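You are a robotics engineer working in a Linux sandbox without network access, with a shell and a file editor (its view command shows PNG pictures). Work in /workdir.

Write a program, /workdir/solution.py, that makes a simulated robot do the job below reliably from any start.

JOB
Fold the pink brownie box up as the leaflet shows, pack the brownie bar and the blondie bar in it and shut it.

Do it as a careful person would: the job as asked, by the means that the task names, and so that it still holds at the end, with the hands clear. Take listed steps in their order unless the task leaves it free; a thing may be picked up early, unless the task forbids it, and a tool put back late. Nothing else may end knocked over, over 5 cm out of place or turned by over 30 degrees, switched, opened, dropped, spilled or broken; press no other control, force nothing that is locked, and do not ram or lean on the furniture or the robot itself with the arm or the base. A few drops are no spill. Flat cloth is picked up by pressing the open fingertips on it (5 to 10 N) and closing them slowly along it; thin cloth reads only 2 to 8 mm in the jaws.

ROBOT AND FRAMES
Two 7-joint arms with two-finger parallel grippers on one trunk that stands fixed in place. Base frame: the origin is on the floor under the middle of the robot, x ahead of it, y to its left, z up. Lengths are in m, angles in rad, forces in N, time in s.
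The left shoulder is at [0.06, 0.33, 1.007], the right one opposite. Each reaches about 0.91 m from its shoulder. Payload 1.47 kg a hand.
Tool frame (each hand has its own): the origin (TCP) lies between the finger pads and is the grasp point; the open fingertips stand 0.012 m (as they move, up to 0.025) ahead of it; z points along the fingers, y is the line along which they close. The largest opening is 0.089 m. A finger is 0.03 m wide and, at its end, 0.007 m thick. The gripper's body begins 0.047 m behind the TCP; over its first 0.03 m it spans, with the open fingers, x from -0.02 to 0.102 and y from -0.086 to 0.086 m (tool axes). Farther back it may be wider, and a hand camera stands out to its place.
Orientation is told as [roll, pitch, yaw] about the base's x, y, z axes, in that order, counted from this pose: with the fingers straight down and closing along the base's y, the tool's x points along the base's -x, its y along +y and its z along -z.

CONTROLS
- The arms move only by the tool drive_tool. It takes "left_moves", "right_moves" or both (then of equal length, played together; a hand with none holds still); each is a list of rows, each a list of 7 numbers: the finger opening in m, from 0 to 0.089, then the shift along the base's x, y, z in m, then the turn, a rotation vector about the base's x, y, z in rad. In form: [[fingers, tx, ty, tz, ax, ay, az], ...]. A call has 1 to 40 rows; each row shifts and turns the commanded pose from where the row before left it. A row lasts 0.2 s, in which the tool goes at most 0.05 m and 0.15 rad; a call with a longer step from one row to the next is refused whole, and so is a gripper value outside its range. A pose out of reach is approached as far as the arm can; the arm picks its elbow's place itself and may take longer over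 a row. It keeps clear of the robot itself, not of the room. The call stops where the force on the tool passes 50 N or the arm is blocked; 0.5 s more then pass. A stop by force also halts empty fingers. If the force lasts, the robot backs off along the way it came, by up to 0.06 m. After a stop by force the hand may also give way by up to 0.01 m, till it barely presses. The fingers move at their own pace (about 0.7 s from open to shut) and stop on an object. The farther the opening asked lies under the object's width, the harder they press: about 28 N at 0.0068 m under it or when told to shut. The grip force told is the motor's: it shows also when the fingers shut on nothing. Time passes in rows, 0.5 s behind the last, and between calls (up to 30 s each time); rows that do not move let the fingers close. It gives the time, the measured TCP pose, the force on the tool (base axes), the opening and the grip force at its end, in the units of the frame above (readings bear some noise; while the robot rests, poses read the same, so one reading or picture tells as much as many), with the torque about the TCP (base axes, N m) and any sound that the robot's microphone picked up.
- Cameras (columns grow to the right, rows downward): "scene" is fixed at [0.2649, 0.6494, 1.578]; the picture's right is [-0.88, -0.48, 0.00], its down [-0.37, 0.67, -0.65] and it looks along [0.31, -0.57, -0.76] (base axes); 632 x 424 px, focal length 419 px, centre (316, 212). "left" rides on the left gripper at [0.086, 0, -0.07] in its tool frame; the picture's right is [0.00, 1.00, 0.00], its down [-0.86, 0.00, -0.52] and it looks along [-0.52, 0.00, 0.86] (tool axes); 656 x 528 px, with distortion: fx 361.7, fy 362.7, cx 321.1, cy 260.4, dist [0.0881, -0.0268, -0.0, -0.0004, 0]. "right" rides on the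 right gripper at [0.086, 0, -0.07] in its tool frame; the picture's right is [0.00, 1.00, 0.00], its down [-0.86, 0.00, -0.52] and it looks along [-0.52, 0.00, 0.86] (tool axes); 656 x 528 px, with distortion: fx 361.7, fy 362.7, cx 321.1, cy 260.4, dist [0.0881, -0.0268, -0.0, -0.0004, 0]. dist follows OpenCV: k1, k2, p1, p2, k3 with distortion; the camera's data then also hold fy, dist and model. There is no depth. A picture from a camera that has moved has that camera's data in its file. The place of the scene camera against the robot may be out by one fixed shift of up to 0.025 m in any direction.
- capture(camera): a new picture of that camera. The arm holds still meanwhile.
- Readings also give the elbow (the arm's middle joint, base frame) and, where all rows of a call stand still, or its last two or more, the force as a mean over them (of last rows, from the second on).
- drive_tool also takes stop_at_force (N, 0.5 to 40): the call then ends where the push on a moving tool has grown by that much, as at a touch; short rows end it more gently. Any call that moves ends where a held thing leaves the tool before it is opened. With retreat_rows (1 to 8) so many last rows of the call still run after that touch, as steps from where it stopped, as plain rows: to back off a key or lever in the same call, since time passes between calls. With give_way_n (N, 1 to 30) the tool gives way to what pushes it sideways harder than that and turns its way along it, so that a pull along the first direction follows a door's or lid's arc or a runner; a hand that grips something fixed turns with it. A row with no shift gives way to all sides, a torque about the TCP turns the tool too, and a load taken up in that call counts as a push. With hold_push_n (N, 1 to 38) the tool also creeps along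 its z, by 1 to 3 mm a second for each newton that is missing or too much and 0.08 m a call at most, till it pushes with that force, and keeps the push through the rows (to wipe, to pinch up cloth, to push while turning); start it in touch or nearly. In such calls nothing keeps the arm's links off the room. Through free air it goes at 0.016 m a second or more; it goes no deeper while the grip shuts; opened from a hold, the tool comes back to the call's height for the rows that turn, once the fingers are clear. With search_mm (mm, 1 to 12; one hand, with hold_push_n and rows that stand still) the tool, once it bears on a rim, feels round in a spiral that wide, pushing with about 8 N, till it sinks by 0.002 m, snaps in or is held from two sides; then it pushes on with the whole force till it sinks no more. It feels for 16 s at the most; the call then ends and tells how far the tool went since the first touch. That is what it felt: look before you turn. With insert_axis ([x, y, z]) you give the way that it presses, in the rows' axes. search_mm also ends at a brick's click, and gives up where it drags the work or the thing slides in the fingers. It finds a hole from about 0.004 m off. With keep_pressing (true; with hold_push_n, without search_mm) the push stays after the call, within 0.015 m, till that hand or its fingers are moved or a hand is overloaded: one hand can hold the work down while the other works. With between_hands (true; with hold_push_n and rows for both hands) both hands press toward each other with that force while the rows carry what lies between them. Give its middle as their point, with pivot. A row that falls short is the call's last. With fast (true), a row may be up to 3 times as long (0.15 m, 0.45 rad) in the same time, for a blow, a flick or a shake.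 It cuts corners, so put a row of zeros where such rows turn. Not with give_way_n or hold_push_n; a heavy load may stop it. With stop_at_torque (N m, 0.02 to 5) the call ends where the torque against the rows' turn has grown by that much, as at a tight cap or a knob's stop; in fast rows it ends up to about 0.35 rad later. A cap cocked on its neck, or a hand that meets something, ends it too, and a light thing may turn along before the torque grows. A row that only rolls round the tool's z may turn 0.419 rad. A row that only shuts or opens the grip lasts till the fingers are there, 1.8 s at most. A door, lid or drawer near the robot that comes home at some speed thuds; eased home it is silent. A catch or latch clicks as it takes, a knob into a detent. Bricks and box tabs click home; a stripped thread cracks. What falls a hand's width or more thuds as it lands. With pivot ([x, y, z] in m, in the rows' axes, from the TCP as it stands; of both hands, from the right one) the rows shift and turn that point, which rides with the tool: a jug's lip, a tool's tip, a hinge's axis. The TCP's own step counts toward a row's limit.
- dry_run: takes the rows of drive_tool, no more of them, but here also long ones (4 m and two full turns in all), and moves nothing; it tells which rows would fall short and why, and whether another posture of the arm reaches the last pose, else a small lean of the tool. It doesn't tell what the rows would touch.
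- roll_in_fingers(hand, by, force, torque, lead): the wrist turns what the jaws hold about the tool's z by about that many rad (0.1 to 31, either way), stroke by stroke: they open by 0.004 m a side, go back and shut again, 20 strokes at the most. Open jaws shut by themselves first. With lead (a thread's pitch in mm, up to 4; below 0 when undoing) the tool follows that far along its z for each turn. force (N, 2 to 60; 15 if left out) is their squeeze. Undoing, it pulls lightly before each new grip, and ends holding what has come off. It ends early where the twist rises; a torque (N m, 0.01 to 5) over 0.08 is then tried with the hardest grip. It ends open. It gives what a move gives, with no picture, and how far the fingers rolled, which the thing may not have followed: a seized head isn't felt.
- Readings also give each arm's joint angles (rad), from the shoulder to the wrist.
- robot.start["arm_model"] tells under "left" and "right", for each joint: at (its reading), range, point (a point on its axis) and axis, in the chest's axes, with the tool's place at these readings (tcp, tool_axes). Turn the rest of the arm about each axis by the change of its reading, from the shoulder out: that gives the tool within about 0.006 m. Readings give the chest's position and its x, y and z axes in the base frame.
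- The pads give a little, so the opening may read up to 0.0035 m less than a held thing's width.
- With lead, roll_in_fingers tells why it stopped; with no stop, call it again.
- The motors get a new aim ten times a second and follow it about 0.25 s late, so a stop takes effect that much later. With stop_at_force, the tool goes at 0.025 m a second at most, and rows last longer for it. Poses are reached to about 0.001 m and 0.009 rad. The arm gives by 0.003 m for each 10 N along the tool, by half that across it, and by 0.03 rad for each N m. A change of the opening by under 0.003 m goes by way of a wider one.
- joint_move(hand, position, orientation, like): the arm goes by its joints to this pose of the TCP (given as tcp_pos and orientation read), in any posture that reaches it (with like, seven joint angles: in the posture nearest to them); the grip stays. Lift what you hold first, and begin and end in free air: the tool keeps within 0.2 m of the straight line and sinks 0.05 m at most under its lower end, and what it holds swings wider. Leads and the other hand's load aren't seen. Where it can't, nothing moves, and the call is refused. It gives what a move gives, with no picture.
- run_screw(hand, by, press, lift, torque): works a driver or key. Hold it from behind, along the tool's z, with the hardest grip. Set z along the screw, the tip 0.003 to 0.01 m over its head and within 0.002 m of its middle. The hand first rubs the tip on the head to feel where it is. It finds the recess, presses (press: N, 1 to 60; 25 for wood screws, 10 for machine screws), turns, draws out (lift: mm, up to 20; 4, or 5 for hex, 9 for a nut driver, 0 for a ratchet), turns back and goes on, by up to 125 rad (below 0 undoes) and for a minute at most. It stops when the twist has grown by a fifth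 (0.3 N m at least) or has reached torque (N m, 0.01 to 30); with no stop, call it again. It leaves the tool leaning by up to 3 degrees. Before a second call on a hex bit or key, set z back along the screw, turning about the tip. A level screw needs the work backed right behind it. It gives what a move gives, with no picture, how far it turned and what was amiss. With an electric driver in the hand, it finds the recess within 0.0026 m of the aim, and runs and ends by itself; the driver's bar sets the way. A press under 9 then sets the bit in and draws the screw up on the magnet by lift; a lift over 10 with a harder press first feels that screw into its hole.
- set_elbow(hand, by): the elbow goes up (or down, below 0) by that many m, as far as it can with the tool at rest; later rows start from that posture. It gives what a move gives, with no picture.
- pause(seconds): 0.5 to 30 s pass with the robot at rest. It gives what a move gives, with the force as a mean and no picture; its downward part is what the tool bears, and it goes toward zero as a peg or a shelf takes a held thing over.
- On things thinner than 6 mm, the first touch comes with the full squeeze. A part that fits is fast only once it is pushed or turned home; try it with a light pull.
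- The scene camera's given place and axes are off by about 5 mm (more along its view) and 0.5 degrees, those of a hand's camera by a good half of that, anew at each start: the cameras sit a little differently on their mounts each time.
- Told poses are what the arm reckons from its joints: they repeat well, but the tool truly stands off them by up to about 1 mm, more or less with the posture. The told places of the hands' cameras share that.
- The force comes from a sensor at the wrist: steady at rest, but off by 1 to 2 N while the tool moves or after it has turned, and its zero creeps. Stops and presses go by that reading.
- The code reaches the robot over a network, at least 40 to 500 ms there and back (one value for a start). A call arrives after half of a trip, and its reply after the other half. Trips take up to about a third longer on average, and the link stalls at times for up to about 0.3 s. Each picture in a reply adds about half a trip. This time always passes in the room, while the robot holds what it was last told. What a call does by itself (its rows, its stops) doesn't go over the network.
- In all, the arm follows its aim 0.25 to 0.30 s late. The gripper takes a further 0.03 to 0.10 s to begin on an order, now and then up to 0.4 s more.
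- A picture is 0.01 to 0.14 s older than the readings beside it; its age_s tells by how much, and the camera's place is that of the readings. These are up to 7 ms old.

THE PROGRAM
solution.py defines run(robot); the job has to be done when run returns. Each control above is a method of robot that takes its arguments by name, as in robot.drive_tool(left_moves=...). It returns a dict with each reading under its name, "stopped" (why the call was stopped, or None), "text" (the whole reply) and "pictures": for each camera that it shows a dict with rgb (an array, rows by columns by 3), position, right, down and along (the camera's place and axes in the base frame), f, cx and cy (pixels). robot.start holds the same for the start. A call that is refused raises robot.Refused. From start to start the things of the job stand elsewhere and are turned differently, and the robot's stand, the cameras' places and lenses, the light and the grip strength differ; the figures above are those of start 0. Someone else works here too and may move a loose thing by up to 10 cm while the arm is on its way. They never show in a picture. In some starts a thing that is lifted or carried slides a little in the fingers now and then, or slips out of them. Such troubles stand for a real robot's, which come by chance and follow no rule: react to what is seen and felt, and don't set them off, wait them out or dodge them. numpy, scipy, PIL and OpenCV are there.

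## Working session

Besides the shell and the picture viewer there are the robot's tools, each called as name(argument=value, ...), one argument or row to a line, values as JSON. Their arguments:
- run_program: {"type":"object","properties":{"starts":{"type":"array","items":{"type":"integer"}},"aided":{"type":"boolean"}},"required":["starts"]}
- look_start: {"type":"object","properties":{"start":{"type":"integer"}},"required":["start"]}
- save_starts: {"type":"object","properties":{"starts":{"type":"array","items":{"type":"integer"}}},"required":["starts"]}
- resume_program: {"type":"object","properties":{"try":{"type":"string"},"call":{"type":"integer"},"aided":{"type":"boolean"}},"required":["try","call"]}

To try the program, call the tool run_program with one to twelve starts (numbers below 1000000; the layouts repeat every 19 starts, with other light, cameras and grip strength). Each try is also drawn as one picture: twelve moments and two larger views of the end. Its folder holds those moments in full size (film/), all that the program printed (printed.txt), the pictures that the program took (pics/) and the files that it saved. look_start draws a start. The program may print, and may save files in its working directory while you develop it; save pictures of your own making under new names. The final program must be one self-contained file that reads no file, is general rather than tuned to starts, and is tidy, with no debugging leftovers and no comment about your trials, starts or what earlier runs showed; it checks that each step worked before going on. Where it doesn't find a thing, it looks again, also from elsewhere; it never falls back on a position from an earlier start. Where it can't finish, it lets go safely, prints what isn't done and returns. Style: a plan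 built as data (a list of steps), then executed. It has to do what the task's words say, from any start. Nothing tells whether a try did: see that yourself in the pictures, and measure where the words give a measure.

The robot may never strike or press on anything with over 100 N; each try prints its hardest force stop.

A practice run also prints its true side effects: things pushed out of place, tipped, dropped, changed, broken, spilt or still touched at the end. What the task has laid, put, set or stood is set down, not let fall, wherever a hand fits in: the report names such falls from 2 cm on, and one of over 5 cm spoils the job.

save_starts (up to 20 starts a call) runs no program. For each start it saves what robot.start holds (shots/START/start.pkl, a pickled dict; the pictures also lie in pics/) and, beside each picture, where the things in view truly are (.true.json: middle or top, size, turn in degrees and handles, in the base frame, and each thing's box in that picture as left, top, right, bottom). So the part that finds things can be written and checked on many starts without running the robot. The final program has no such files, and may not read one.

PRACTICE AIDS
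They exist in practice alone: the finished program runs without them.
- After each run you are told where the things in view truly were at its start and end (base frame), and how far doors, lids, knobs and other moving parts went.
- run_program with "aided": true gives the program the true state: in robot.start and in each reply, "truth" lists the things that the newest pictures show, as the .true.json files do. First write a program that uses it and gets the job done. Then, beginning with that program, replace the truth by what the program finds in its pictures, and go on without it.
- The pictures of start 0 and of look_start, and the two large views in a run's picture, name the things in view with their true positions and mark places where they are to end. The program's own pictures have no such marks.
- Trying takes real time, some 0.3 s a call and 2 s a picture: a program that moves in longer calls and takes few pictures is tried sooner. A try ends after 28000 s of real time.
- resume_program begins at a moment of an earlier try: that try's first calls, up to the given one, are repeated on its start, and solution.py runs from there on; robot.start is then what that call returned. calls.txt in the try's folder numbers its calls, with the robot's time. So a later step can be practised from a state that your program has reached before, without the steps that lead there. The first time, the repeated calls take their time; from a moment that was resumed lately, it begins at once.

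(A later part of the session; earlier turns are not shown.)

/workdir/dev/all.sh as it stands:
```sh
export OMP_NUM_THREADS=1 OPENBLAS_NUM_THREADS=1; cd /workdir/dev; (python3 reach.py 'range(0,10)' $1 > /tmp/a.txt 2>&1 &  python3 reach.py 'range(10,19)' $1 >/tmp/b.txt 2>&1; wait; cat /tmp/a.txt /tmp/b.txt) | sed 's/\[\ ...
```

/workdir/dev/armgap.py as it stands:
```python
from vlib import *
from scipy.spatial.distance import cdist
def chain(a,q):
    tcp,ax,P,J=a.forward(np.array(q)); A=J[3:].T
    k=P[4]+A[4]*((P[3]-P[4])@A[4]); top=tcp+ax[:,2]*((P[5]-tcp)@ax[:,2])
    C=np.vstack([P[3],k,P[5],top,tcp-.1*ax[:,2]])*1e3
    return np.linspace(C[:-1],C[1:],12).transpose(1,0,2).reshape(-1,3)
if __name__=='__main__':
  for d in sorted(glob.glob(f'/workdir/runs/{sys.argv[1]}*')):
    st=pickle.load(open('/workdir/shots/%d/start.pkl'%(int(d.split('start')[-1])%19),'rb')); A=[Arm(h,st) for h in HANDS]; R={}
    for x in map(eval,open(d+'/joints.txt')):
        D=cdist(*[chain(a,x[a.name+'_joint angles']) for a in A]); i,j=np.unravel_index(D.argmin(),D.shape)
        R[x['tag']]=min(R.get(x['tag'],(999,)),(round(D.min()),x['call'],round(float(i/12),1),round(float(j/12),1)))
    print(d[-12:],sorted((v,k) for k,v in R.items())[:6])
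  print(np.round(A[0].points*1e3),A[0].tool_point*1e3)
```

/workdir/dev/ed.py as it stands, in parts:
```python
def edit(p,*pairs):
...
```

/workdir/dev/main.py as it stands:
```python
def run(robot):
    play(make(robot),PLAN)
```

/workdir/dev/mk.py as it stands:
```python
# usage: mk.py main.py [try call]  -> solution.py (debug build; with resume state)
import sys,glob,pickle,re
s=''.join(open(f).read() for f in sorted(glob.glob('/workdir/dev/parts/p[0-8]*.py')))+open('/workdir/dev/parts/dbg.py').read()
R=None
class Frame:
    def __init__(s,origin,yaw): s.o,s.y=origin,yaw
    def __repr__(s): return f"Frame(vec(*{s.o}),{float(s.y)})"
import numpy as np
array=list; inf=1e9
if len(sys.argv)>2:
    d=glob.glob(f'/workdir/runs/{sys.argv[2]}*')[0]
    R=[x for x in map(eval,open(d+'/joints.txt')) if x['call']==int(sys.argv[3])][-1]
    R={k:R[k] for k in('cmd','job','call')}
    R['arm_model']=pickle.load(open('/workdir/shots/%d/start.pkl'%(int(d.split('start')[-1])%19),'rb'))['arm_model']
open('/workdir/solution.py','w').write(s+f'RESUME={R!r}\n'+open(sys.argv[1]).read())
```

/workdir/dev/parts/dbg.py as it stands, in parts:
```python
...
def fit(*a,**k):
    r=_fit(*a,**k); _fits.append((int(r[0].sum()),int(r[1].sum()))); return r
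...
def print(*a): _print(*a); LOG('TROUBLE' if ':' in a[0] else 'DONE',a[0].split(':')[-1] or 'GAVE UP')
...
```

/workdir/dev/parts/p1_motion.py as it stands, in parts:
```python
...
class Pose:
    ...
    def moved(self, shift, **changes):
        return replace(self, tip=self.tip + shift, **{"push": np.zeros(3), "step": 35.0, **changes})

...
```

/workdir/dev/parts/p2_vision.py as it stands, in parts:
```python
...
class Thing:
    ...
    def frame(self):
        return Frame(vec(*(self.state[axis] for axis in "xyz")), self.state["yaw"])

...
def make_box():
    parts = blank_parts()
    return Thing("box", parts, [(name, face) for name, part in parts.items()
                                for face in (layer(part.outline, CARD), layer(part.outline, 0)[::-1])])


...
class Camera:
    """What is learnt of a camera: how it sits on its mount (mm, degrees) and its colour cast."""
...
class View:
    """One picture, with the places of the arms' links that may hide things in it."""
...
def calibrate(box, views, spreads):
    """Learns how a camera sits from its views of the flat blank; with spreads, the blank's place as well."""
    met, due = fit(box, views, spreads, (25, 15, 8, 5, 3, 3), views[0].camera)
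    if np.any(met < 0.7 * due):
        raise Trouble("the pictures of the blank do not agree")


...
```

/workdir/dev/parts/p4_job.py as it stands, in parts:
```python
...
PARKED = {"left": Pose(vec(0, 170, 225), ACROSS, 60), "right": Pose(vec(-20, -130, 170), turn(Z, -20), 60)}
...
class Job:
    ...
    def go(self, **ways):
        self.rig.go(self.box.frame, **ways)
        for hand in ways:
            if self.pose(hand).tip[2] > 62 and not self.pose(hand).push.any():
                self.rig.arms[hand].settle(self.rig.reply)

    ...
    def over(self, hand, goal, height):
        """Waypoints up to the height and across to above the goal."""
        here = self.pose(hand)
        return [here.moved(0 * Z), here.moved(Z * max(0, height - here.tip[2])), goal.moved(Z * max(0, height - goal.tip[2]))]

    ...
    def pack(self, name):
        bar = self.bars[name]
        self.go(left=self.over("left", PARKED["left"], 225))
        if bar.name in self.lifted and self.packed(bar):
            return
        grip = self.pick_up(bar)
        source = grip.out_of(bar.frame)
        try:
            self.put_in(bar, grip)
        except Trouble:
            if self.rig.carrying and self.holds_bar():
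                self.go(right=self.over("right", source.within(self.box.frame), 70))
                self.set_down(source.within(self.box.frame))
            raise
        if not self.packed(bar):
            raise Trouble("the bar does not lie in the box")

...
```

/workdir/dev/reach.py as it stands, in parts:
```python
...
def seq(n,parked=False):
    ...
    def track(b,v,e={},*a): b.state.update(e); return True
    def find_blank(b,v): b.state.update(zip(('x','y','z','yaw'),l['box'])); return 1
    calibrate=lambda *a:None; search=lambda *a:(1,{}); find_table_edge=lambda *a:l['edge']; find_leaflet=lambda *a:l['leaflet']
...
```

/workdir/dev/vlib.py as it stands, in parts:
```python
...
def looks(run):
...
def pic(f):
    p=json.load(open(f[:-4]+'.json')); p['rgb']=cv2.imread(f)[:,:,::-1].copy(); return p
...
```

```bash
cd /workdir/dev; sed -i "s/def find_blank(b,v): b.state.update(zip(('x','y','z','yaw'),l\['box'\])); return 1/def find_blank(b,v): b.state.update(zip(('x','y','z','yaw'),l['box'])); return True/" reach.py; sh all.sh x; python3 reach.py '[0,13,11]' c; python3 armgap.py 052 | cut -c1-230 | head -10
```

```text
6 386  8front:rj7=13
11 388  0urvey:lj7=7
12 390  8front:rj7=15
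0 383 [[490.0, 150.0], [490.0, 100.0]] 
{'2_side': 25, '3_side': 24, '6d_ear': 20, '7d_ear': 19, '8front': 20, '9front': 25, '10_tray': 37, '11_wing': 25, '12_wing': 11, '13_flap': 31, '17t_lid': 3}
13 383 [[535.0, 150.0], [535.0, 100.0]] 
{'2_side': 22, '3_side': 24, '6d_ear': 20, '7d_ear': 19, '8front': 20, '9front': 25, '10_tray': 37, '11_wing': 26, '12_wing': 11, '13_flap': 31, '15pack': 25, '17t_lid': 3}
11 388 [[490.0, 150.0], [490.0, 100.0]] 0urvey:lj7=7
{'2_side': 26, '3_side': 24, '6d_ear': 20, '7d_ear': 19, '8front': 20, '9front': 25, '10_tray': 37, '11_wing': 26, '12_wing': 11, '13_flap': 31, '17t_lid': 3}
/052_start19 [((119, 133, 3.9, 3.8), 'seat_tabs'), ((128, 287, 1.6, 2.9), 'shut_lid'), ((133, 302, 1.8, 3.2), 'park'), ((141, 131, 3.9, 3.9), 'roll_inner_wall'), ((141, 149, 3.9, 3.9), 'lock_front'), ((141, 226, 3.1, 2.8), 'raise_
/052_start24 [((119, 122, 3.9, 3.8), 'seat_tabs'), ((134, 300, 1.6, 2.9), 'shut_lid'), ((140, 315, 1.8, 3.2), 'park'), ((141, 215, 3.1, 2.9), 'raise_back'), ((142, 120, 3.9, 3.9), 'roll_inner_wall'), ((143, 62, 3.9, 3.9), 'stroke'
/052_start26 [((120, 134, 3.9, 3.8), 'seat_tabs'), ((131, 287, 1.6, 2.9), 'shut_lid'), ((139, 302, 1.9, 3.3), 'park'), ((141, 227, 3.1, 2.8), 'raise_back'), ((142, 44, 3.9, 3.9), 'stroke'), ((142, 132, 3.9, 3.9), 'roll_inner_wall'
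/052_start28 [((308, 60, 2.9, 2.9), 'survey'), ((310, 19, 3.9, 3.9), 'rise'), ((311, 73, 2.9, 2.9), 'let_go')]
/052_start30 [((279, 89, 1.8, 3.9), 'touch_table'), ((281, 92, 1.8, 3.9), 'let_go'), ((285, 31, 1.8, 2.9), 'survey'), ((287, 94, 1.9, 3.5), 'rise')]
/052_start31 [((120, 132, 3.9, 3.8), 'seat_tabs'), ((128, 314, 1.6, 2.9), 'shut_lid'), ((133, 329, 1.8, 3.2), 'park'), ((140, 148, 3.9, 3.9), 'lock_front'), ((141, 225, 3.1, 2.8), 'raise_back'), ((142, 55, 3.9, 3.9), 'stroke')]
/052_start32 [((112, 286, 1.6, 2.9), 'shut_lid'), ((120, 132, 3.9, 3.8), 'seat_tabs'), ((124, 301, 1.8, 3.3), 'park'), ((140, 148, 3.9, 3.9), 'lock_front'), ((142, 130, 3.9, 3.9), 'roll_inner_wall'), ((142, 225, 3.1, 2.8), 'raise_
/052_start33 [((120, 164, 3.9, 3.8), 'seat_tabs'), ((141, 256, 3.1, 2.9), 'raise_back'), ((141, 316, 1.7, 2.9), 'shut_lid'), ((142, 161, 3.9, 3.9), 'roll_inner_wall'), ((142, 331, 1.9, 3.3), 'park'), ((143, 74, 3.9, 3.9), 'stroke'
/052_start35 [((120, 133, 3.9, 3.8), 'seat_tabs'), ((130, 312, 1.6, 2.9), 'shut_lid'), ((138, 327, 1.8, 3.2), 'park'), ((141, 149, 3.9, 3.9), 'lock_front'), ((142, 45, 3.9, 3.9), 'stroke'), ((142, 131, 3.9, 3.9), 'roll_inner_wall'
/052_start36 [((120, 288, 1.6, 2.9), 'shut_lid'), ((121, 135, 3.9, 3.8), 'seat_tabs'), ((126, 303, 1.8, 3.2), 'park'), ((142, 46, 3.9, 3.9), 'stroke'), ((142, 133, 3.9, 3.9), 'roll_inner_wall'), ((144, 228, 3.1, 2.9), 'raise_back'
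```

```bash
cd /workdir/dev; cat > e1.py <<'E'
from ed import edit
edit('p4_job.py',
('''        self.go(left=self.over("left", PARKED["left"], 225))
        if bar.name''','''        self.go(left=self.over("left", PARKED["left"].moved(80 * Y), 225))
        if bar.name'''))
E
python3 e1.py; python3 reach.py '[0,13,11,3,6]' c | grep -o "1[56]pack[^,]*"; sh all.sh x; cat > t12.py <<'E'
from vlib import *
for run in sorted(glob.glob('/workdir/runs/'+sys.argv[1]+'*')):
    L=looks(run.split('/')[-1]); T=L[0]['true']; o=run[-3:]
    C=defaultdict(Camera); b=make_box(); around=[]; others=[]; G=[]
    err=lambda:f" {(b.frame.origin-T[:3]).round(1)}{b.frame.yaw-T[3]:.1f}"
    for l in L:
        if l['tag']!='survey': G+=[View(Camera(),pic(f),l['links']) for c,f in l['files'].items()]
        elif 'left' in l['files']: around+=[View(C['left'],pic(l['files']['left']),l['links'])]
        else: others=[View(C['right'],pic(l['files']['right']),l['links'])]; break
    o+=str(find_blank(b,G))+err(); o+=str(find_blank(b,around))+err()
    try:
        calibrate(b, around, {"x": 30, "y": 30, "z": 30, "yaw": 5}); o+=err()
        b.state['z']=783.8
        calibrate(b, around, {"x": 10, "y": 10, "yaw": 2}); o+=err()
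        calibrate(b,others,{})
    except Trouble as e: print(e)
    m,d=fit(b,around+others,{'x':.01},(3,)); print(o,m,d-m)
E
python3 t12.py 052
```

```text
6 385  8front:rj7=13
11 388  0urvey:lj7=7
12 390  8front:rj7=15
t19True [-28.1   3.9   5.7]0.2True [-1.9 -1.2  2.1]0.4 [-0.2 -2.   1.7]0.3 [-0.2 -2.   0. ]0.3 [207 163 123 191  86] [0 0 0 1 0]
t24True [ 19.8 -10.3   0.7]0.7True [ 0.8  3.  -1.5]0.0 [ 1.7 -0.1 -1.7]0.0 [ 1.7 -0.1  0. ]0.0 [195 164 141 184  77] [1 0 0 0 1]
t26True [-5.3 27.8 16.5]-0.4True [ 2.5  1.8 -4.2]-0.4 [-1.6  0.7 -3.5]-0.4 [-1.6  0.7  0. ]-0.4 [195 163 141 199  88] [4 1 0 1 1]
t28True [ 8.9 17.9  1.6]0.3True [ 4.4 -2.5 -0.2]-0.0 [-0.   1.   1.8]0.1 [-0.  1.  0.]0.1 [100 166 184 124  48] [0 3 8 1 0]
t30True [-1.1  1.9  3.8]-0.4True [0.9 0.9 4.3]-0.4 [-1.1 -0.6  4.3]-0.4 [-1.1 -0.6  0. ]-0.4 [188 179 164 186  68] [4 0 0 1 0]
t31True [  1.6 -14.8  -0.3]-0.4True [ 1.6 -2.6  2.4]-0.2 [ 1.5 -0.2  2.4]-0.1 [ 1.6 -0.2  0. ]-0.1 [196 186 181 169  59] [0 0 0 2 0]
t32True [12.5 -7.5 11.4]-0.1True [-0.6 -1.4 -1.3]-0.3 [ 1.   0.6 -0.2]-0.3 [1.  0.6 0. ]-0.2 [188 176 163 182  81] [0 0 0 0 1]
t33True [-12.6  11.1  15.5]0.3True [-2.1 -0.5  0.3]0.1 [-1.4 -1.1  0.4]0.0 [-1.4 -1.   0. ]0.1 [244 171 142 184  94] [0 0 1 0 1]
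t35True [26.2  2.3 12.5]0.8True [-3.9  5.1  1.9]-0.0 [0.6 1.  2.8]-0.1 [0.6 1.  0. ]-0.1 [181 177 171 184  70] [1 0 3 2 0]
t36True [-5.7  0.2 -4.2]0.4True [-1.6  0.6  2.2]-0.1 [-1.4 -2.1  4.7]0.1 [-1.4 -2.1  0. ]0.1 [180 176 158 184  66] [1 0 0 0 0]
```

```bash
cd /workdir; python3 dev/mk.py dev/main.py
```

```text
(no output)
```

run_program(
  starts=[28,30,39,40,41,42,44,46,47,48],
  aided=true,
)

```text
start 28: the program ran to its end; ended at 483 s after 268 calls; force stops 0; side effects: bake brownie broken; bake brownie was dropped, not set down; brownie bar was let fall 9 cm into its place; picture: runs/054_start28/film.png
truly, at the start (base frame, m): pink brownie box middle [0.369, 0.223, 0.785], turned 11.0 degrees; brownie bar middle [0.354, -0.059, 0.8], turned -77.0 degrees; pink brownie box inside top [0.369, 0.225, 0.787], turned 11.0 degrees; blondie bar middle [0.442, -0.039, 0.8], turned -77.0 degrees; pink brownie box right side middle [0.468, 0.242, 0.785], turned to -0.0 degrees (shut 90.0, open 0.0); pink brownie box right back ear middle [0.449, 0.345, 0.785], turned to 0.0 degrees (shut 90.0, open 0.0); pink brownie box back wall middle [0.35, 0.327, 0.785], turned to -0.0 degrees (shut 90.0, open 0.0); pink brownie box right front ear middle [0.488, 0.136, 0.785], turned to -0.0 degrees (shut 90.0, open 0.0); pink brownie box front wall middle [0.389, 0.119, 0.785], turned to -0.0 degrees (shut 90.0, open 0.0); serving slab middle [0.398, -0.049, 0.787], turned -77.0 degrees; pink brownie box right lid wing middle [0.42, 0.446, 0.785], turned to 0.0 degrees (shut 90.0, open 0.0); pink brownie box wall top middle [0.394, 0.092, 0.785], turned to -0.0 degrees (shut 90.0, open 0.0); pink brownie box lid middle [0.331, 0.426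, 0.785], turned to 0.0 degrees (shut 90.0, open 0.0); pink brownie box left side middle [0.27, 0.205, 0.785], turned to -0.0 degrees (shut 90.0, open 0.0); pink brownie box left back ear middle [0.251, 0.308, 0.785], turned to 0.0 degrees (shut 90.0, open 0.0); pink brownie box inner wall middle [0.399, 0.066, 0.785], turned to 0.0 degrees (shut 90.0, open 0.0)
truly, at the end (base frame, m): pink brownie box middle [0.492, 0.151, 0.785], turned -1.0 degrees; brownie bar middle [0.385, -0.048, 0.799], turned -67.0 degrees; pink brownie box inside top [0.492, 0.153, 0.787], turned -1.0 degrees; blondie bar middle [0.442, -0.039, 0.8], turned -77.0 degrees; pink brownie box lid flap middle [0.497, 0.36, 0.942], turned to 89.7 degrees (shut 90.0, open 0.0); serving slab middle [0.398, -0.049, 0.787], turned -77.0 degrees; pink brownie box left front ear middle [0.442, 0.074, 0.81], turned to 89.6 degrees (shut 90.0, open 0.0); pink brownie box wall top middle [0.49, 0.073, 0.833], turned to 89.4 degrees (shut 90.0, open 0.0); pink brownie box lid middle [0.496, 0.322, 0.873], turned to 5.8 degrees (shut 90.0, open 0.0); pink brownie box front wall middle [0.489, 0.07, 0.809], turned to 89.4 degrees (shut 90.0, open 0.0); pink brownie box inner wall middle [0.49, 0.077, 0.809], turned to 89.8 degrees (shut 90.0, open 0.0); pink brownie box left lid wing middle [0.412, 0.315, 0.885], turned to 50.5 degrees (shut 90.0, open 0.0); pink brownie box right lid wing middle [0.581, 0.312, 0.883], turned to 43.5 degrees (shut 90.0, open 0.0); pink brownie box right front ear middle [0.537, 0.072, 0.81], turned to 89.6 degrees (shut 90.0, open 0.0); pink brownie box left side middle [0.415, 0.153, 0.809], turned to 89.1 degrees (shut 90.0, open 0.0); pink brownie box back wall middle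 [0.494, 0.251, 0.801], turned to 41.1 degrees (shut 90.0, open 0.0)
truly, parts that move: pink brownie box right side turns from 90 (shut) to 0 (open) degrees: -0 at the start, -0 to 134.2 on the way, 89.1 at the end; pink brownie box right back ear turns from 90 (shut) to 0 (open) degrees: 0 at the start, -0.2 to 159.4 on the way, 90.6 at the end; pink brownie box back wall turns from 90 (shut) to 0 (open) degrees: -0 at the start, -0.1 to 90.5 on the way, 41.1 at the end; pink brownie box right front ear turns from 90 (shut) to 0 (open) degrees: -0 at the start, -0.3 to 159.4 on the way, 89.6 at the end; pink brownie box front wall turns from 90 (shut) to 0 (open) degrees: -0 at the start, -0.1 to 90.6 on the way, 89.4 at the end; pink brownie box right lid wing turns from 90 (shut) to 0 (open) degrees: 0 at the start, 0 to 90.1 on the way, 43.5 at the end; pink brownie box wall top turns from 90 (shut) to 0 (open) degrees: -0 at the start, -0 to 98 on the way, 89.4 at the end; pink brownie box lid turns from 90 (shut) to 0 (open) degrees: 0 at the start, -1.1 to 18.1 on the way, 5.8 at the end
pack the brownie bar: the bar is not in the fingers
pack the brownie bar: the bar is not in the fingers
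pack the brownie bar: the fingers have landed on something
pack the brownie bar: the fingers have landed on something
Not done: pack the brownie bar

start 30: the program ran to its end; ended at 589 s after 288 calls; force stops 0; side effects: none; picture: runs/054_start30/film.png
truly, at the start (base frame, m): pink brownie box middle [0.599, 0.259, 0.785], turned -35.0 degrees; brownie bar middle [0.722, -0.091, 0.8], turned 114.0 degrees; pink brownie box inside top [0.6, 0.26, 0.787], turned -35.0 degrees; blondie bar middle [0.64, -0.128, 0.8], turned 114.0 degrees; pink brownie box left front ear middle [0.455, 0.229, 0.785], turned to -0.0 degrees (shut 90.0, open 0.0); pink brownie box left side middle [0.517, 0.317, 0.785], turned to -0.0 degrees (shut 90.0, open 0.0); pink brownie box wall top middle [0.523, 0.15, 0.785], turned to -0.0 degrees (shut 90.0, open 0.0); pink brownie box front wall middle [0.539, 0.172, 0.785], turned to -0.0 degrees (shut 90.0, open 0.0); pink brownie box inner wall middle [0.507, 0.128, 0.785], turned to 0.0 degrees (shut 90.0, open 0.0); pink brownie box left back ear middle [0.578, 0.403, 0.785], turned to 0.0 degrees (shut 90.0, open 0.0); pink brownie box right front ear middle [0.62, 0.113, 0.785], turned to -0.0 degrees (shut 90.0, open 0.0); pink brownie box back wall middle [0.66, 0.346, 0.785], turned to -0.0 degrees (shut 90.0, open 0.0); pink brownie box right side middle [0.682, 0.201, 0.785], turned to -0.0 degrees (shut 90.0, open 0.0)
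truly, at the end (base frame, m): pink brownie box middle [0.497, 0.092, 0.785], turned -3.0 degrees; pink brownie box inside top [0.497, 0.094, 0.787], turned -3.0 degrees; pink brownie box wall top middle [0.493, 0.014, 0.833], turned to 89.8 degrees (shut 90.0, open 0.0); pink brownie box front wall middle [0.493, 0.01, 0.809], turned to 89.4 degrees (shut 90.0, open 0.0); pink brownie box left front ear middle [0.445, 0.017, 0.809], turned to 89.6 degrees (shut 90.0, open 0.0); pink brownie box inner wall middle [0.493, 0.018, 0.809], turned to 89.4 degrees (shut 90.0, open 0.0); pink brownie box lid flap middle [0.493, 0.021, 0.81], turned to 90.2 degrees (shut 90.0, open 0.0); pink brownie box lid middle [0.498, 0.097, 0.831], turned to 90.8 degrees (shut 90.0, open 0.0); pink brownie box left lid wing middle [0.425, 0.098, 0.813], turned to 87.7 degrees (shut 90.0, open 0.0); pink brownie box left side middle [0.421, 0.097, 0.809], turned to 89.3 degrees (shut 90.0, open 0.0); pink brownie box right lid wing middle [0.57, 0.09, 0.813], turned to 87.7 degrees (shut 90.0, open 0.0); pink brownie box right side middle [0.574, 0.088, 0.809], turned to 89.3 degrees (shut 90.0, open 0.0); pink brownie box back wall middle [0.502, 0.173, 0.809], turned to 90.5 degrees (shut 90.0, open 0.0); serving slab middle [0.681, -0.109, 0.787], turned 114.0 degrees
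truly, parts that move: pink brownie box left front ear turns from 90 (shut) to 0 (open) degrees: -0 at the start, -0.2 to 161.4 on the way, 89.6 at the end; pink brownie box left side turns from 90 (shut) to 0 (open) degrees: -0 at the start, -0 to 133.3 on the way, 89.3 at the end; pink brownie box wall top turns from 90 (shut) to 0 (open) degrees: -0 at the start, -0 to 97.6 on the way, 89.8 at the end; pink brownie box front wall turns from 90 (shut) to 0 (open) degrees: -0 at the start, -0.1 to 90.6 on the way, 89.4 at the end; pink brownie box inner wall turns from 90 (shut) to 0 (open) degrees: 0 at the start, 0 to 108.2 on the way, 89.4 at the end; pink brownie box left back ear turns from 90 (shut) to 0 (open) degrees: 0 at the start, 0 to 161.6 on the way, 92.3 at the end; pink brownie box right front ear turns from 90 (shut) to 0 (open) degrees: -0 at the start, -0.8 to 158.1 on the way, 89.6 at the end; pink brownie box back wall turns from 90 (shut) to 0 (open) degrees: -0 at the start, -0.1 to 90.6 on the way, 90.5 at the end
done

start 39: the program ran to its end; ended at 492 s after 268 calls; force stops 0; side effects: none; picture: runs/054_start39/film.png
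truly, at the start (base frame, m): pink brownie box middle [0.504, 0.201, 0.785], turned -23.0 degrees; brownie bar middle [0.59, -0.158, 0.8], turned 91.0 degrees; pink brownie box inside top [0.504, 0.203, 0.787], turned -23.0 degrees; blondie bar middle [0.5, -0.159, 0.8], turned 91.0 degrees; pink brownie box left front ear middle [0.369, 0.141, 0.785], turned to -0.0 degrees (shut 90.0, open 0.0); pink brownie box left side middle [0.411, 0.24, 0.785], turned to -0.0 degrees (shut 90.0, open 0.0); pink brownie box front wall middle [0.463, 0.104, 0.785], turned to -0.0 degrees (shut 90.0, open 0.0); pink brownie box wall top middle [0.452, 0.078, 0.785], turned to -0.0 degrees (shut 90.0, open 0.0); pink brownie box inner wall middle [0.442, 0.053, 0.785], turned to 0.0 degrees (shut 90.0, open 0.0); pink brownie box left back ear middle [0.452, 0.337, 0.785], turned to 0.0 degrees (shut 90.0, open 0.0); pink brownie box right front ear middle [0.555, 0.063, 0.785], turned to -0.0 degrees (shut 90.0, open 0.0); pink brownie box back wall middle [0.544, 0.299, 0.785], turned to -0.0 degrees (shut 90.0, open 0.0); pink brownie box right side middle [0.596, 0.162, 0.785], turned to -0.0 degrees (shut 90.0, open 0.0); pink brownie box left lid wing middle [0.501, 0.429, 0.785], turned to 0.0 degrees (shut 90.0, open 0.0); pink brownie box right back ear middle [0.637, 0.259, 0.785], turned to 0.0 degrees (shut 90.0, open 0.0)
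truly, at the end (base frame, m): pink brownie box middle [0.498, 0.093, 0.785], turned -3.0 degrees; pink brownie box inside top [0.498, 0.095, 0.787], turned -3.0 degrees; pink brownie box wall top middle [0.494, 0.015, 0.833], turned to 89.2 degrees (shut 90.0, open 0.0); pink brownie box front wall middle [0.494, 0.012, 0.809], turned to 89.4 degrees (shut 90.0, open 0.0); pink brownie box lid flap middle [0.495, 0.022, 0.811], turned to 90.1 degrees (shut 90.0, open 0.0); pink brownie box inner wall middle [0.494, 0.019, 0.809], turned to 90.0 degrees (shut 90.0, open 0.0); pink brownie box left front ear middle [0.447, 0.017, 0.809], turned to 89.6 degrees (shut 90.0, open 0.0); pink brownie box lid middle [0.498, 0.098, 0.832], turned to 90.3 degrees (shut 90.0, open 0.0); pink brownie box left lid wing middle [0.425, 0.098, 0.813], turned to 87.7 degrees (shut 90.0, open 0.0); pink brownie box left side middle [0.421, 0.097, 0.809], turned to 89.2 degrees (shut 90.0, open 0.0); pink brownie box right lid wing middle [0.57, 0.092, 0.813], turned to 87.7 degrees (shut 90.0, open 0.0); pink brownie box right side middle [0.574, 0.09, 0.809], turned to 89.2 degrees (shut 90.0, open 0.0); serving slab middle [0.545, -0.159, 0.787], turned 91.0 degrees; pink brownie box back wall middle [0.501, 0.175, 0.809], turned to 90.6 degrees (shut 90.0, open 0.0); leaflet middle [0.841, 0.051, 0.916], turned -105.0 degrees
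truly, parts that move: pink brownie box left front ear turns from 90 (shut) to 0 (open) degrees: -0 at the start, -0.2 to 158.6 on the way, 89.6 at the end; pink brownie box left side turns from 90 (shut) to 0 (open) degrees: -0 at the start, -0 to 134.1 on the way, 89.2 at the end; pink brownie box front wall turns from 90 (shut) to 0 (open) degrees: -0 at the start, -0.1 to 90.5 on the way, 89.4 at the end; pink brownie box wall top turns from 90 (shut) to 0 (open) degrees: -0 at the start, -0 to 98.3 on the way, 89.2 at the end; pink brownie box inner wall turns from 90 (shut) to 0 (open) degrees: 0 at the start, 0 to 106.5 on the way, 90 at the end; pink brownie box left back ear turns from 90 (shut) to 0 (open) degrees: 0 at the start, -0.1 to 160.8 on the way, 91.7 at the end; pink brownie box right front ear turns from 90 (shut) to 0 (open) degrees: -0 at the start, -0.8 to 157.7 on the way, 89.6 at the end; pink brownie box back wall turns from 90 (shut) to 0 (open) degrees: -0 at the start, -0.1 to 90.6 on the way, 90.6 at the end
done

start 40: the program ran to its end; ended at 510 s after 267 calls; force stops 0; side effects: none; picture: runs/054_start40/film.png
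truly, at the start (base frame, m): pink brownie box middle [0.529, 0.132, 0.785], turned -9.0 degrees; brownie bar middle [0.595, -0.222, 0.8], turned -74.0 degrees; pink brownie box inside top [0.529, 0.134, 0.787], turned -9.0 degrees; blondie bar middle [0.681, -0.198, 0.8], turned -74.0 degrees; pink brownie box left side middle [0.429, 0.147, 0.785], turned to -0.0 degrees (shut 90.0, open 0.0); pink brownie box left front ear middle [0.414, 0.041, 0.785], turned to -0.0 degrees (shut 90.0, open 0.0); pink brownie box left back ear middle [0.445, 0.251, 0.785], turned to 0.0 degrees (shut 90.0, open 0.0); pink brownie box front wall middle [0.513, 0.028, 0.785], turned to -0.0 degrees (shut 90.0, open 0.0); pink brownie box wall top middle [0.509, 0.001, 0.785], turned to -0.0 degrees (shut 90.0, open 0.0); pink brownie box inner wall middle [0.505, -0.026, 0.785], turned to 0.0 degrees (shut 90.0, open 0.0); pink brownie box back wall middle [0.545, 0.237, 0.785], turned to -0.0 degrees (shut 90.0, open 0.0); pink brownie box right side middle [0.629, 0.117, 0.785], turned to -0.0 degrees (shut 90.0, open 0.0); pink brownie box left lid wing middle [0.471, 0.353, 0.785], turned to 0.0 degrees (shut 90.0, open 0.0); pink brownie box right front ear middle [0.612, 0.011, 0.785], turned to -0.0 degrees (shut 90.0, open 0.0); pink brownie box lid middle [0.56, 0.336, 0.785], turned to 0.0 degrees (shut 90.0, open 0.0); pink brownie box right back ear middle [0.644, 0.222, 0.785], turned to 0.0 degrees (shut 90.0, open 0.0)
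truly, at the end (base frame, m): pink brownie box middle [0.494, 0.089, 0.785], turned -5.0 degrees; pink brownie box inside top [0.494, 0.091, 0.787], turned -5.0 degrees; pink brownie box wall top middle [0.488, 0.011, 0.833], turned to 91.9 degrees (shut 90.0, open 0.0); pink brownie box front wall middle [0.488, 0.007, 0.809], turned to 89.4 degrees (shut 90.0, open 0.0); pink brownie box left front ear middle [0.44, 0.015, 0.809], turned to 89.6 degrees (shut 90.0, open 0.0); pink brownie box inner wall middle [0.488, 0.015, 0.809], turned to 87.3 degrees (shut 90.0, open 0.0); pink brownie box lid flap middle [0.488, 0.018, 0.809], turned to 90.6 degrees (shut 90.0, open 0.0); pink brownie box lid middle [0.494, 0.093, 0.831], turned to 91.2 degrees (shut 90.0, open 0.0); pink brownie box left lid wing middle [0.422, 0.097, 0.812], turned to 87.7 degrees (shut 90.0, open 0.0); pink brownie box left side middle [0.417, 0.095, 0.809], turned to 89.4 degrees (shut 90.0, open 0.0); pink brownie box right lid wing middle [0.567, 0.085, 0.812], turned to 87.7 degrees (shut 90.0, open 0.0); pink brownie box right side middle [0.571, 0.083, 0.809], turned to 89.4 degrees (shut 90.0, open 0.0); pink brownie box back wall middle [0.5, 0.17, 0.809], turned to 90.5 degrees (shut 90.0, open 0.0); serving slab middle [0.638, -0.21, 0.787], turned -74.0 degrees; leaflet middle [0.895, 0.02, 0.916], turned -82.0 degrees
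truly, parts that move: pink brownie box left side turns from 90 (shut) to 0 (open) degrees: -0 at the start, -0 to 134.1 on the way, 89.4 at the end; pink brownie box left front ear turns from 90 (shut) to 0 (open) degrees: -0 at the start, -0.2 to 159.5 on the way, 89.6 at the end; pink brownie box left back ear turns from 90 (shut) to 0 (open) degrees: 0 at the start, -0.1 to 157.9 on the way, 90.1 at the end; pink brownie box front wall turns from 90 (shut) to 0 (open) degrees: -0 at the start, -0 to 90.6 on the way, 89.4 at the end; pink brownie box wall top turns from 90 (shut) to 0 (open) degrees: -0 at the start, -0 to 98 on the way, 91.9 at the end; pink brownie box inner wall turns from 90 (shut) to 0 (open) degrees: 0 at the start, 0 to 107.5 on the way, 87.3 at the end; pink brownie box back wall turns from 90 (shut) to 0 (open) degrees: -0 at the start, -0.1 to 90.5 on the way, 90.5 at the end; pink brownie box right side turns from 90 (shut) to 0 (open) degrees: -0 at the start, -0 to 134.1 on the way, 89.4 at the end
done

start 41: the program ran to its end; ended at 549 s after 274 calls; force stops 0; side effects: none; picture: runs/054_start41/film.png
truly, at the start (base frame, m): pink brownie box middle [0.606, 0.125, 0.785], turned -25.0 degrees; brownie bar middle [0.682, -0.148, 0.8], turned 123.0 degrees; pink brownie box inside top [0.607, 0.126, 0.787], turned -25.0 degrees; blondie bar middle [0.607, -0.197, 0.8], turned 123.0 degrees; pink brownie box left front ear middle [0.47, 0.07, 0.785], turned to -0.0 degrees (shut 90.0, open 0.0); pink brownie box left side middle [0.515, 0.167, 0.785], turned to -0.0 degrees (shut 90.0, open 0.0); pink brownie box left back ear middle [0.559, 0.263, 0.785], turned to 0.0 degrees (shut 90.0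, open 0.0); pink brownie box front wall middle [0.562, 0.029, 0.785], turned to -0.0 degrees (shut 90.0, open 0.0); pink brownie box wall top middle [0.55, 0.004, 0.785], turned to -0.0 degrees (shut 90.0, open 0.0); pink brownie box inner wall middle [0.539, -0.02, 0.785], turned to 0.0 degrees (shut 90.0, open 0.0); pink brownie box back wall middle [0.651, 0.221, 0.785], turned to -0.0 degrees (shut 90.0, open 0.0); pink brownie box left lid wing middle [0.612, 0.353, 0.785], turned to 0.0 degrees (shut 90.0, open 0.0)
truly, at the end (base frame, m): pink brownie box middle [0.5, 0.093, 0.785], turned -2.0 degrees; pink brownie box inside top [0.5, 0.094, 0.787], turned -2.0 degrees; pink brownie box wall top middle [0.498, 0.014, 0.833], turned to 86.7 degrees (shut 90.0, open 0.0); pink brownie box front wall middle [0.498, 0.011, 0.809], turned to 89.4 degrees (shut 90.0, open 0.0); pink brownie box left front ear middle [0.45, 0.016, 0.809], turned to 89.6 degrees (shut 90.0, open 0.0); pink brownie box lid flap middle [0.498, 0.021, 0.812], turned to 90.8 degrees (shut 90.0, open 0.0); pink brownie box inner wall middle [0.498, 0.018, 0.81], turned to 92.5 degrees (shut 90.0, open 0.0); pink brownie box lid middle [0.5, 0.097, 0.832], turned to 90.2 degrees (shut 90.0, open 0.0); pink brownie box left lid wing middle [0.427, 0.097, 0.814], turned to 87.7 degrees (shut 90.0, open 0.0); pink brownie box left side middle [0.423, 0.095, 0.809], turned to 89.2 degrees (shut 90.0, open 0.0); pink brownie box right lid wing middle [0.573, 0.092, 0.814], turned to 87.7 degrees (shut 90.0, open 0.0); pink brownie box right side middle [0.577, 0.09, 0.809], turned to 89.2 degrees (shut 90.0, open 0.0); pink brownie box back wall middle [0.502, 0.174, 0.809], turned to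 90.5 degrees (shut 90.0, open 0.0); serving slab middle [0.644, -0.173, 0.787], turned 123.0 degrees
truly, parts that move: pink brownie box left front ear turns from 90 (shut) to 0 (open) degrees: -0 at the start, -0.3 to 157.9 on the way, 89.6 at the end; pink brownie box left side turns from 90 (shut) to 0 (open) degrees: -0 at the start, -0 to 134.2 on the way, 89.2 at the end; pink brownie box left back ear turns from 90 (shut) to 0 (open) degrees: 0 at the start, -0.1 to 159.8 on the way, 91.4 at the end; pink brownie box front wall turns from 90 (shut) to 0 (open) degrees: -0 at the start, -0.1 to 90.5 on the way, 89.4 at the end; pink brownie box wall top turns from 90 (shut) to 0 (open) degrees: -0 at the start, -0 to 98.2 on the way, 86.7 at the end; pink brownie box inner wall turns from 90 (shut) to 0 (open) degrees: 0 at the start, 0 to 106.2 on the way, 92.5 at the end; pink brownie box back wall turns from 90 (shut) to 0 (open) degrees: -0 at the start, -0.1 to 90.6 on the way, 90.5 at the end; pink brownie box left lid wing turns from 90 (shut) to 0 (open) degrees: 0 at the start, 0 to 105.9 on the way, 87.7 at the end
done

start 42: the program ran to its end; ended at 578 s after 274 calls; force stops 0; side effects: none; picture: runs/054_start42/film.png
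truly, at the start (base frame, m): pink brownie box middle [0.489, 0.17, 0.785], turned 35.0 degrees; brownie bar middle [0.477, -0.096, 0.8], turned -85.0 degrees; pink brownie box inside top [0.488, 0.171, 0.787], turned 35.0 degrees; blondie bar middle [0.567, -0.088, 0.8], turned -85.0 degrees; pink brownie box left side middle [0.407, 0.112, 0.785], turned to 0.0 degrees (shut 90.0, open 0.0); pink brownie box back wall middle [0.429, 0.256, 0.785], turned to -0.0 degrees (shut 90.0, open 0.0); pink brownie box left back ear middle [0.346, 0.198, 0.785], turned to 0.0 degrees (shut 90.0, open 0.0); pink brownie box right side middle [0.572, 0.227, 0.785], turned to -0.0 degrees (shut 90.0, open 0.0); pink brownie box front wall middle [0.55, 0.083, 0.785], turned to -0.0 degrees (shut 90.0, open 0.0); pink brownie box left front ear middle [0.468, 0.024, 0.785], turned to -0.0 degrees (shut 90.0, open 0.0); pink brownie box right back ear middle [0.511, 0.313, 0.785], turned to 0.0 degrees (shut 90.0, open 0.0); serving slab middle [0.522, -0.092, 0.787], turned -85.0 degrees; pink brownie box lid middle [0.371, 0.339, 0.785], turned to -0.0 degrees (shut 90.0, open 0.0); pink brownie box left lid wing middle [0.295, 0.289, 0.785], turned to 0.0 degrees (shut 90.0, open 0.0); pink brownie box wall top middle [0.565, 0.06, 0.785], turned to -0.0 degrees (shut 90.0, open 0.0); pink brownie box inner wall middle [0.581, 0.038, 0.785], turned to -0.0 degrees (shut 90.0, open 0.0)
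truly, at the end (base frame, m): pink brownie box middle [0.492, 0.099, 0.785], turned -3.0 degrees; pink brownie box inside top [0.493, 0.101, 0.787], turned -3.0 degrees; pink brownie box wall top middle [0.489, 0.021, 0.833], turned to 92.8 degrees (shut 90.0, open 0.0); pink brownie box front wall middle [0.489, 0.017, 0.809], turned to 89.4 degrees (shut 90.0, open 0.0); pink brownie box inner wall middle [0.489, 0.025, 0.809], turned to 86.3 degrees (shut 90.0, open 0.0); pink brownie box left front ear middle [0.441, 0.023, 0.809], turned to 89.6 degrees (shut 90.0, open 0.0); pink brownie box lid flap middle [0.489, 0.028, 0.81], turned to 89.5 degrees (shut 90.0, open 0.0); pink brownie box lid middle [0.493, 0.104, 0.831], turned to 90.9 degrees (shut 90.0, open 0.0); serving slab middle [0.522, -0.092, 0.787], turned -85.0 degrees; pink brownie box left lid wing middle [0.42, 0.105, 0.813], turned to 87.7 degrees (shut 90.0, open 0.0); pink brownie box left side middle [0.416, 0.103, 0.809], turned to 89.5 degrees (shut 90.0, open 0.0); pink brownie box right lid wing middle [0.565, 0.098, 0.813], turned to 87.7 degrees (shut 90.0, open 0.0); pink brownie box right side middle [0.569, 0.096, 0.809], turned to 89.5 degrees (shut 90.0, open 0.0); pink brownie box back wall middle [0.496, 0.181, 0.809], turned to 90.5 degrees (shut 90.0, open 0.0); leaflet middle [0.887, 0.039, 0.916], turned -94.0 degrees
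truly, parts that move: pink brownie box left side turns from 90 (shut) to 0 (open) degrees: 0 at the start, 0 to 135 on the way, 89.5 at the end; pink brownie box back wall turns from 90 (shut) to 0 (open) degrees: -0 at the start, -0.1 to 90.6 on the way, 90.5 at the end; pink brownie box left back ear turns from 90 (shut) to 0 (open) degrees: 0 at the start, -1.4 to 159.1 on the way, 90.8 at the end; pink brownie box right side turns from 90 (shut) to 0 (open) degrees: -0 at the start, -0 to 133.6 on the way, 89.5 at the end; pink brownie box front wall turns from 90 (shut) to 0 (open) degrees: -0 at the start, -0 to 90.6 on the way, 89.4 at the end; pink brownie box left front ear turns from 90 (shut) to 0 (open) degrees: -0 at the start, -1.4 to 159.7 on the way, 89.6 at the end; pink brownie box right back ear turns from 90 (shut) to 0 (open) degrees: 0 at the start, -0.1 to 162.5 on the way, 92.8 at the end; pink brownie box lid turns from 90 (shut) to 0 (open) degrees: -0 at the start, -0.9 to 90.9 on the way, 90.9 at the end
done

start 44: the program ran to its end; ended at 503 s after 276 calls; force stops 0; side effects: none; picture: runs/054_start44/film.png
truly, at the start (base frame, m): pink brownie box middle [0.65, 0.122, 0.785], turned 11.0 degrees; brownie bar middle [0.602, -0.159, 0.8], turned -93.0 degrees; pink brownie box inside top [0.649, 0.124, 0.787], turned 11.0 degrees; blondie bar middle [0.692, -0.163, 0.8], turned -93.0 degrees; pink brownie box left back ear middle [0.531, 0.206, 0.785], turned to 0.0 degrees (shut 90.0, open 0.0); pink brownie box left side middle [0.551, 0.103, 0.785], turned to -0.0 degrees (shut 90.0, open 0.0); pink brownie box left lid wing middle [0.52, 0.31, 0.785], turned to 0.0 degrees (shut 90.0, open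 0.0); pink brownie box back wall middle [0.629, 0.226, 0.785], turned to -0.0 degrees (shut 90.0, open 0.0); pink brownie box left front ear middle [0.572, -0.003, 0.785], turned to -0.0 degrees (shut 90.0, open 0.0); pink brownie box lid middle [0.61, 0.325, 0.785], turned to 0.0 degrees (shut 90.0, open 0.0); pink brownie box front wall middle [0.67, 0.018, 0.785], turned to -0.0 degrees (shut 90.0, open 0.0); pink brownie box lid flap middle [0.591, 0.419, 0.785], turned to 0.0 degrees (shut 90.0, open 0.0); pink brownie box wall top middle [0.675, -0.009, 0.785], turned to -0.0 degrees (shut 90.0, open 0.0); pink brownie box right back ear middle [0.728, 0.245, 0.785], turned to 0.0 degrees (shut 90.0, open 0.0); pink brownie box right lid wing middle [0.698, 0.345, 0.785], turned to 0.0 degrees (shut 90.0, open 0.0); pink brownie box right side middle [0.748, 0.141, 0.785], turned to -0.0 degrees (shut 90.0, open 0.0)
truly, at the end (base frame, m): pink brownie box middle [0.496, 0.095, 0.785], turned -3.0 degrees; pink brownie box inside top [0.496, 0.096, 0.787], turned -3.0 degrees; pink brownie box wall top middle [0.492, 0.016, 0.833], turned to 88.9 degrees (shut 90.0, open 0.0); pink brownie box front wall middle [0.492, 0.013, 0.809], turned to 89.4 degrees (shut 90.0, open 0.0); pink brownie box inner wall middle [0.492, 0.02, 0.809], turned to 90.2 degrees (shut 90.0, open 0.0); pink brownie box lid flap middle [0.493, 0.024, 0.81], turned to 90.6 degrees (shut 90.0, open 0.0); pink brownie box left front ear middle [0.445, 0.019, 0.809], turned to 89.6 degrees (shut 90.0, open 0.0); pink brownie box lid middle [0.496, 0.099, 0.831], turned to 90.6 degrees (shut 90.0, open 0.0); pink brownie box left lid wing middle [0.423, 0.1, 0.813], turned to 87.7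 degrees (shut 90.0, open 0.0); pink brownie box left side middle [0.419, 0.099, 0.809], turned to 89.3 degrees (shut 90.0, open 0.0); pink brownie box right lid wing middle [0.569, 0.093, 0.813], turned to 87.7 degrees (shut 90.0, open 0.0); pink brownie box right side middle [0.573, 0.091, 0.809], turned to 89.3 degrees (shut 90.0, open 0.0); pink brownie box back wall middle [0.5, 0.176, 0.809], turned to 90.6 degrees (shut 90.0, open 0.0); serving slab middle [0.647, -0.161, 0.787], turned -93.0 degrees
truly, parts that move: pink brownie box left back ear turns from 90 (shut) to 0 (open) degrees: 0 at the start, -1.5 to 159.9 on the way, 91.1 at the end; pink brownie box left side turns from 90 (shut) to 0 (open) degrees: -0 at the start, -0 to 135.1 on the way, 89.3 at the end; pink brownie box left lid wing turns from 90 (shut) to 0 (open) degrees: 0 at the start, 0 to 106.1 on the way, 87.7 at the end; pink brownie box back wall turns from 90 (shut) to 0 (open) degrees: -0 at the start, -0.1 to 90.6 on the way, 90.6 at the end; pink brownie box left front ear turns from 90 (shut) to 0 (open) degrees: -0 at the start, -1.6 to 157.2 on the way, 89.6 at the end; pink brownie box lid turns from 90 (shut) to 0 (open) degrees: 0 at the start, -0.9 to 90.6 on the way, 90.6 at the end; pink brownie box front wall turns from 90 (shut) to 0 (open) degrees: -0 at the start, -0.1 to 90.6 on the way, 89.4 at the end; pink brownie box lid flap turns from 90 (shut) to 0 (open) degrees: 0 at the start, 0 to 155 on the way, 90.6 at the end
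done

start 46: the program ran to its end; ended at 523 s after 265 calls; force stops 0; side effects: none; picture: runs/054_start46/film.png
truly, at the start (base frame, m): pink brownie box middle [0.483, 0.143, 0.785], turned 6.0 degrees; brownie bar middle [0.514, -0.141, 0.8], turned -82.0 degrees; pink brownie box inside top [0.483, 0.145, 0.787], turned 6.0 degrees; blondie bar middle [0.603, -0.129, 0.8], turned -82.0 degrees; pink brownie box left back ear middle [0.372, 0.237, 0.785], turned to 0.0 degrees (shut 90.0, open 0.0); pink brownie box back wall middle [0.471, 0.249, 0.785], turned to -0.0 degrees (shut 90.0, open 0.0); pink brownie box left side middle [0.383, 0.132, 0.785], turned to -0.0 degrees (shut 90.0, open 0.0); pink brownie box left lid wing middle [0.37, 0.341, 0.785], turned to 0.0 degrees (shut 90.0, open 0.0); pink brownie box lid middle [0.46, 0.348, 0.785], turned to 0.0 degrees (shut 90.0, open 0.0); pink brownie box right back ear middle [0.571, 0.259, 0.785], turned to 0.0 degrees (shut 90.0, open 0.0); pink brownie box right side middle [0.583, 0.155, 0.785], turned to -0.0 degrees (shut 90.0, open 0.0); pink brownie box left front ear middle [0.396, 0.025, 0.785], turned to -0.0 degrees (shut 90.0, open 0.0); pink brownie box front wall middle [0.495, 0.038, 0.785], turned to -0.0 degrees (shut 90.0, open 0.0); pink brownie box right lid wing middle [0.55, 0.362, 0.785], turned to 0.0 degrees (shut 90.0, open 0.0); pink brownie box wall top middle [0.498, 0.011, 0.785], turned to -0.0 degrees (shut 90.0, open 0.0); pink brownie box lid flap middle [0.449, 0.444, 0.785], turned to 0.0 degrees (shut 90.0, open 0.0)
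truly, at the end (base frame, m): pink brownie box middle [0.493, 0.093, 0.785], turned -3.0 degrees; pink brownie box inside top [0.493, 0.095, 0.787], turned -3.0 degrees; pink brownie box wall top middle [0.49, 0.014, 0.833], turned to 89.2 degrees (shut 90.0, open 0.0); pink brownie box front wall middle [0.489, 0.011, 0.809], turned to 89.4 degrees (shut 90.0, open 0.0); pink brownie box left front ear middle [0.442, 0.017, 0.809], turned to 89.6 degrees (shut 90.0, open 0.0); pink brownie box inner wall middle [0.49, 0.018, 0.809], turned to 90.0 degrees (shut 90.0, open 0.0); pink brownie box lid flap middle [0.49, 0.022, 0.81], turned to 91.0 degrees (shut 90.0, open 0.0); pink brownie box lid middle [0.493, 0.097, 0.831], turned to 90.6 degrees (shut 90.0, open 0.0); pink brownie box left lid wing middle [0.42, 0.098, 0.813], turned to 87.7 degrees (shut 90.0, open 0.0); pink brownie box left side middle [0.416, 0.096, 0.809], turned to 89.3 degrees (shut 90.0, open 0.0); pink brownie box right lid wing middle [0.566, 0.091, 0.813], turned to 87.7 degrees (shut 90.0, open 0.0); pink brownie box right side middle [0.57, 0.09, 0.809], turned to 89.3 degrees (shut 90.0, open 0.0); serving slab middle [0.559, -0.135, 0.787], turned -82.0 degrees; pink brownie box back wall middle [0.497, 0.174, 0.809], turned to 90.6 degrees (shut 90.0, open 0.0); leaflet middle [0.845, 0.156, 0.916], turned -79.0 degrees
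truly, parts that move: pink brownie box left back ear turns from 90 (shut) to 0 (open) degrees: 0 at the start, 0 to 161 on the way, 92 at the end; pink brownie box back wall turns from 90 (shut) to 0 (open) degrees: -0 at the start, -0.1 to 90.6 on the way, 90.6 at the end; pink brownie box left side turns from 90 (shut) to 0 (open) degrees: -0 at the start, -0 to 132.8 on the way, 89.3 at the end; pink brownie box left lid wing turns from 90 (shut) to 0 (open) degrees: 0 at the start, 0 to 105.9 on the way, 87.7 at the end; pink brownie box lid turns from 90 (shut) to 0 (open) degrees: 0 at the start, -1 to 90.6 on the way, 90.6 at the end; pink brownie box right back ear turns from 90 (shut) to 0 (open) degrees: 0 at the start, -0.8 to 160.7 on the way, 91.8 at the end; pink brownie box right side turns from 90 (shut) to 0 (open) degrees: -0 at the start, -0 to 134.6 on the way, 89.3 at the end; pink brownie box left front ear turns from 90 (shut) to 0 (open) degrees: -0 at the start, -0.1 to 160.5 on the way, 89.6 at the end
done

start 47: the program ran to its end; ended at 605 s after 286 calls; force stops 0; side effects: none; picture: runs/054_start47/film.png
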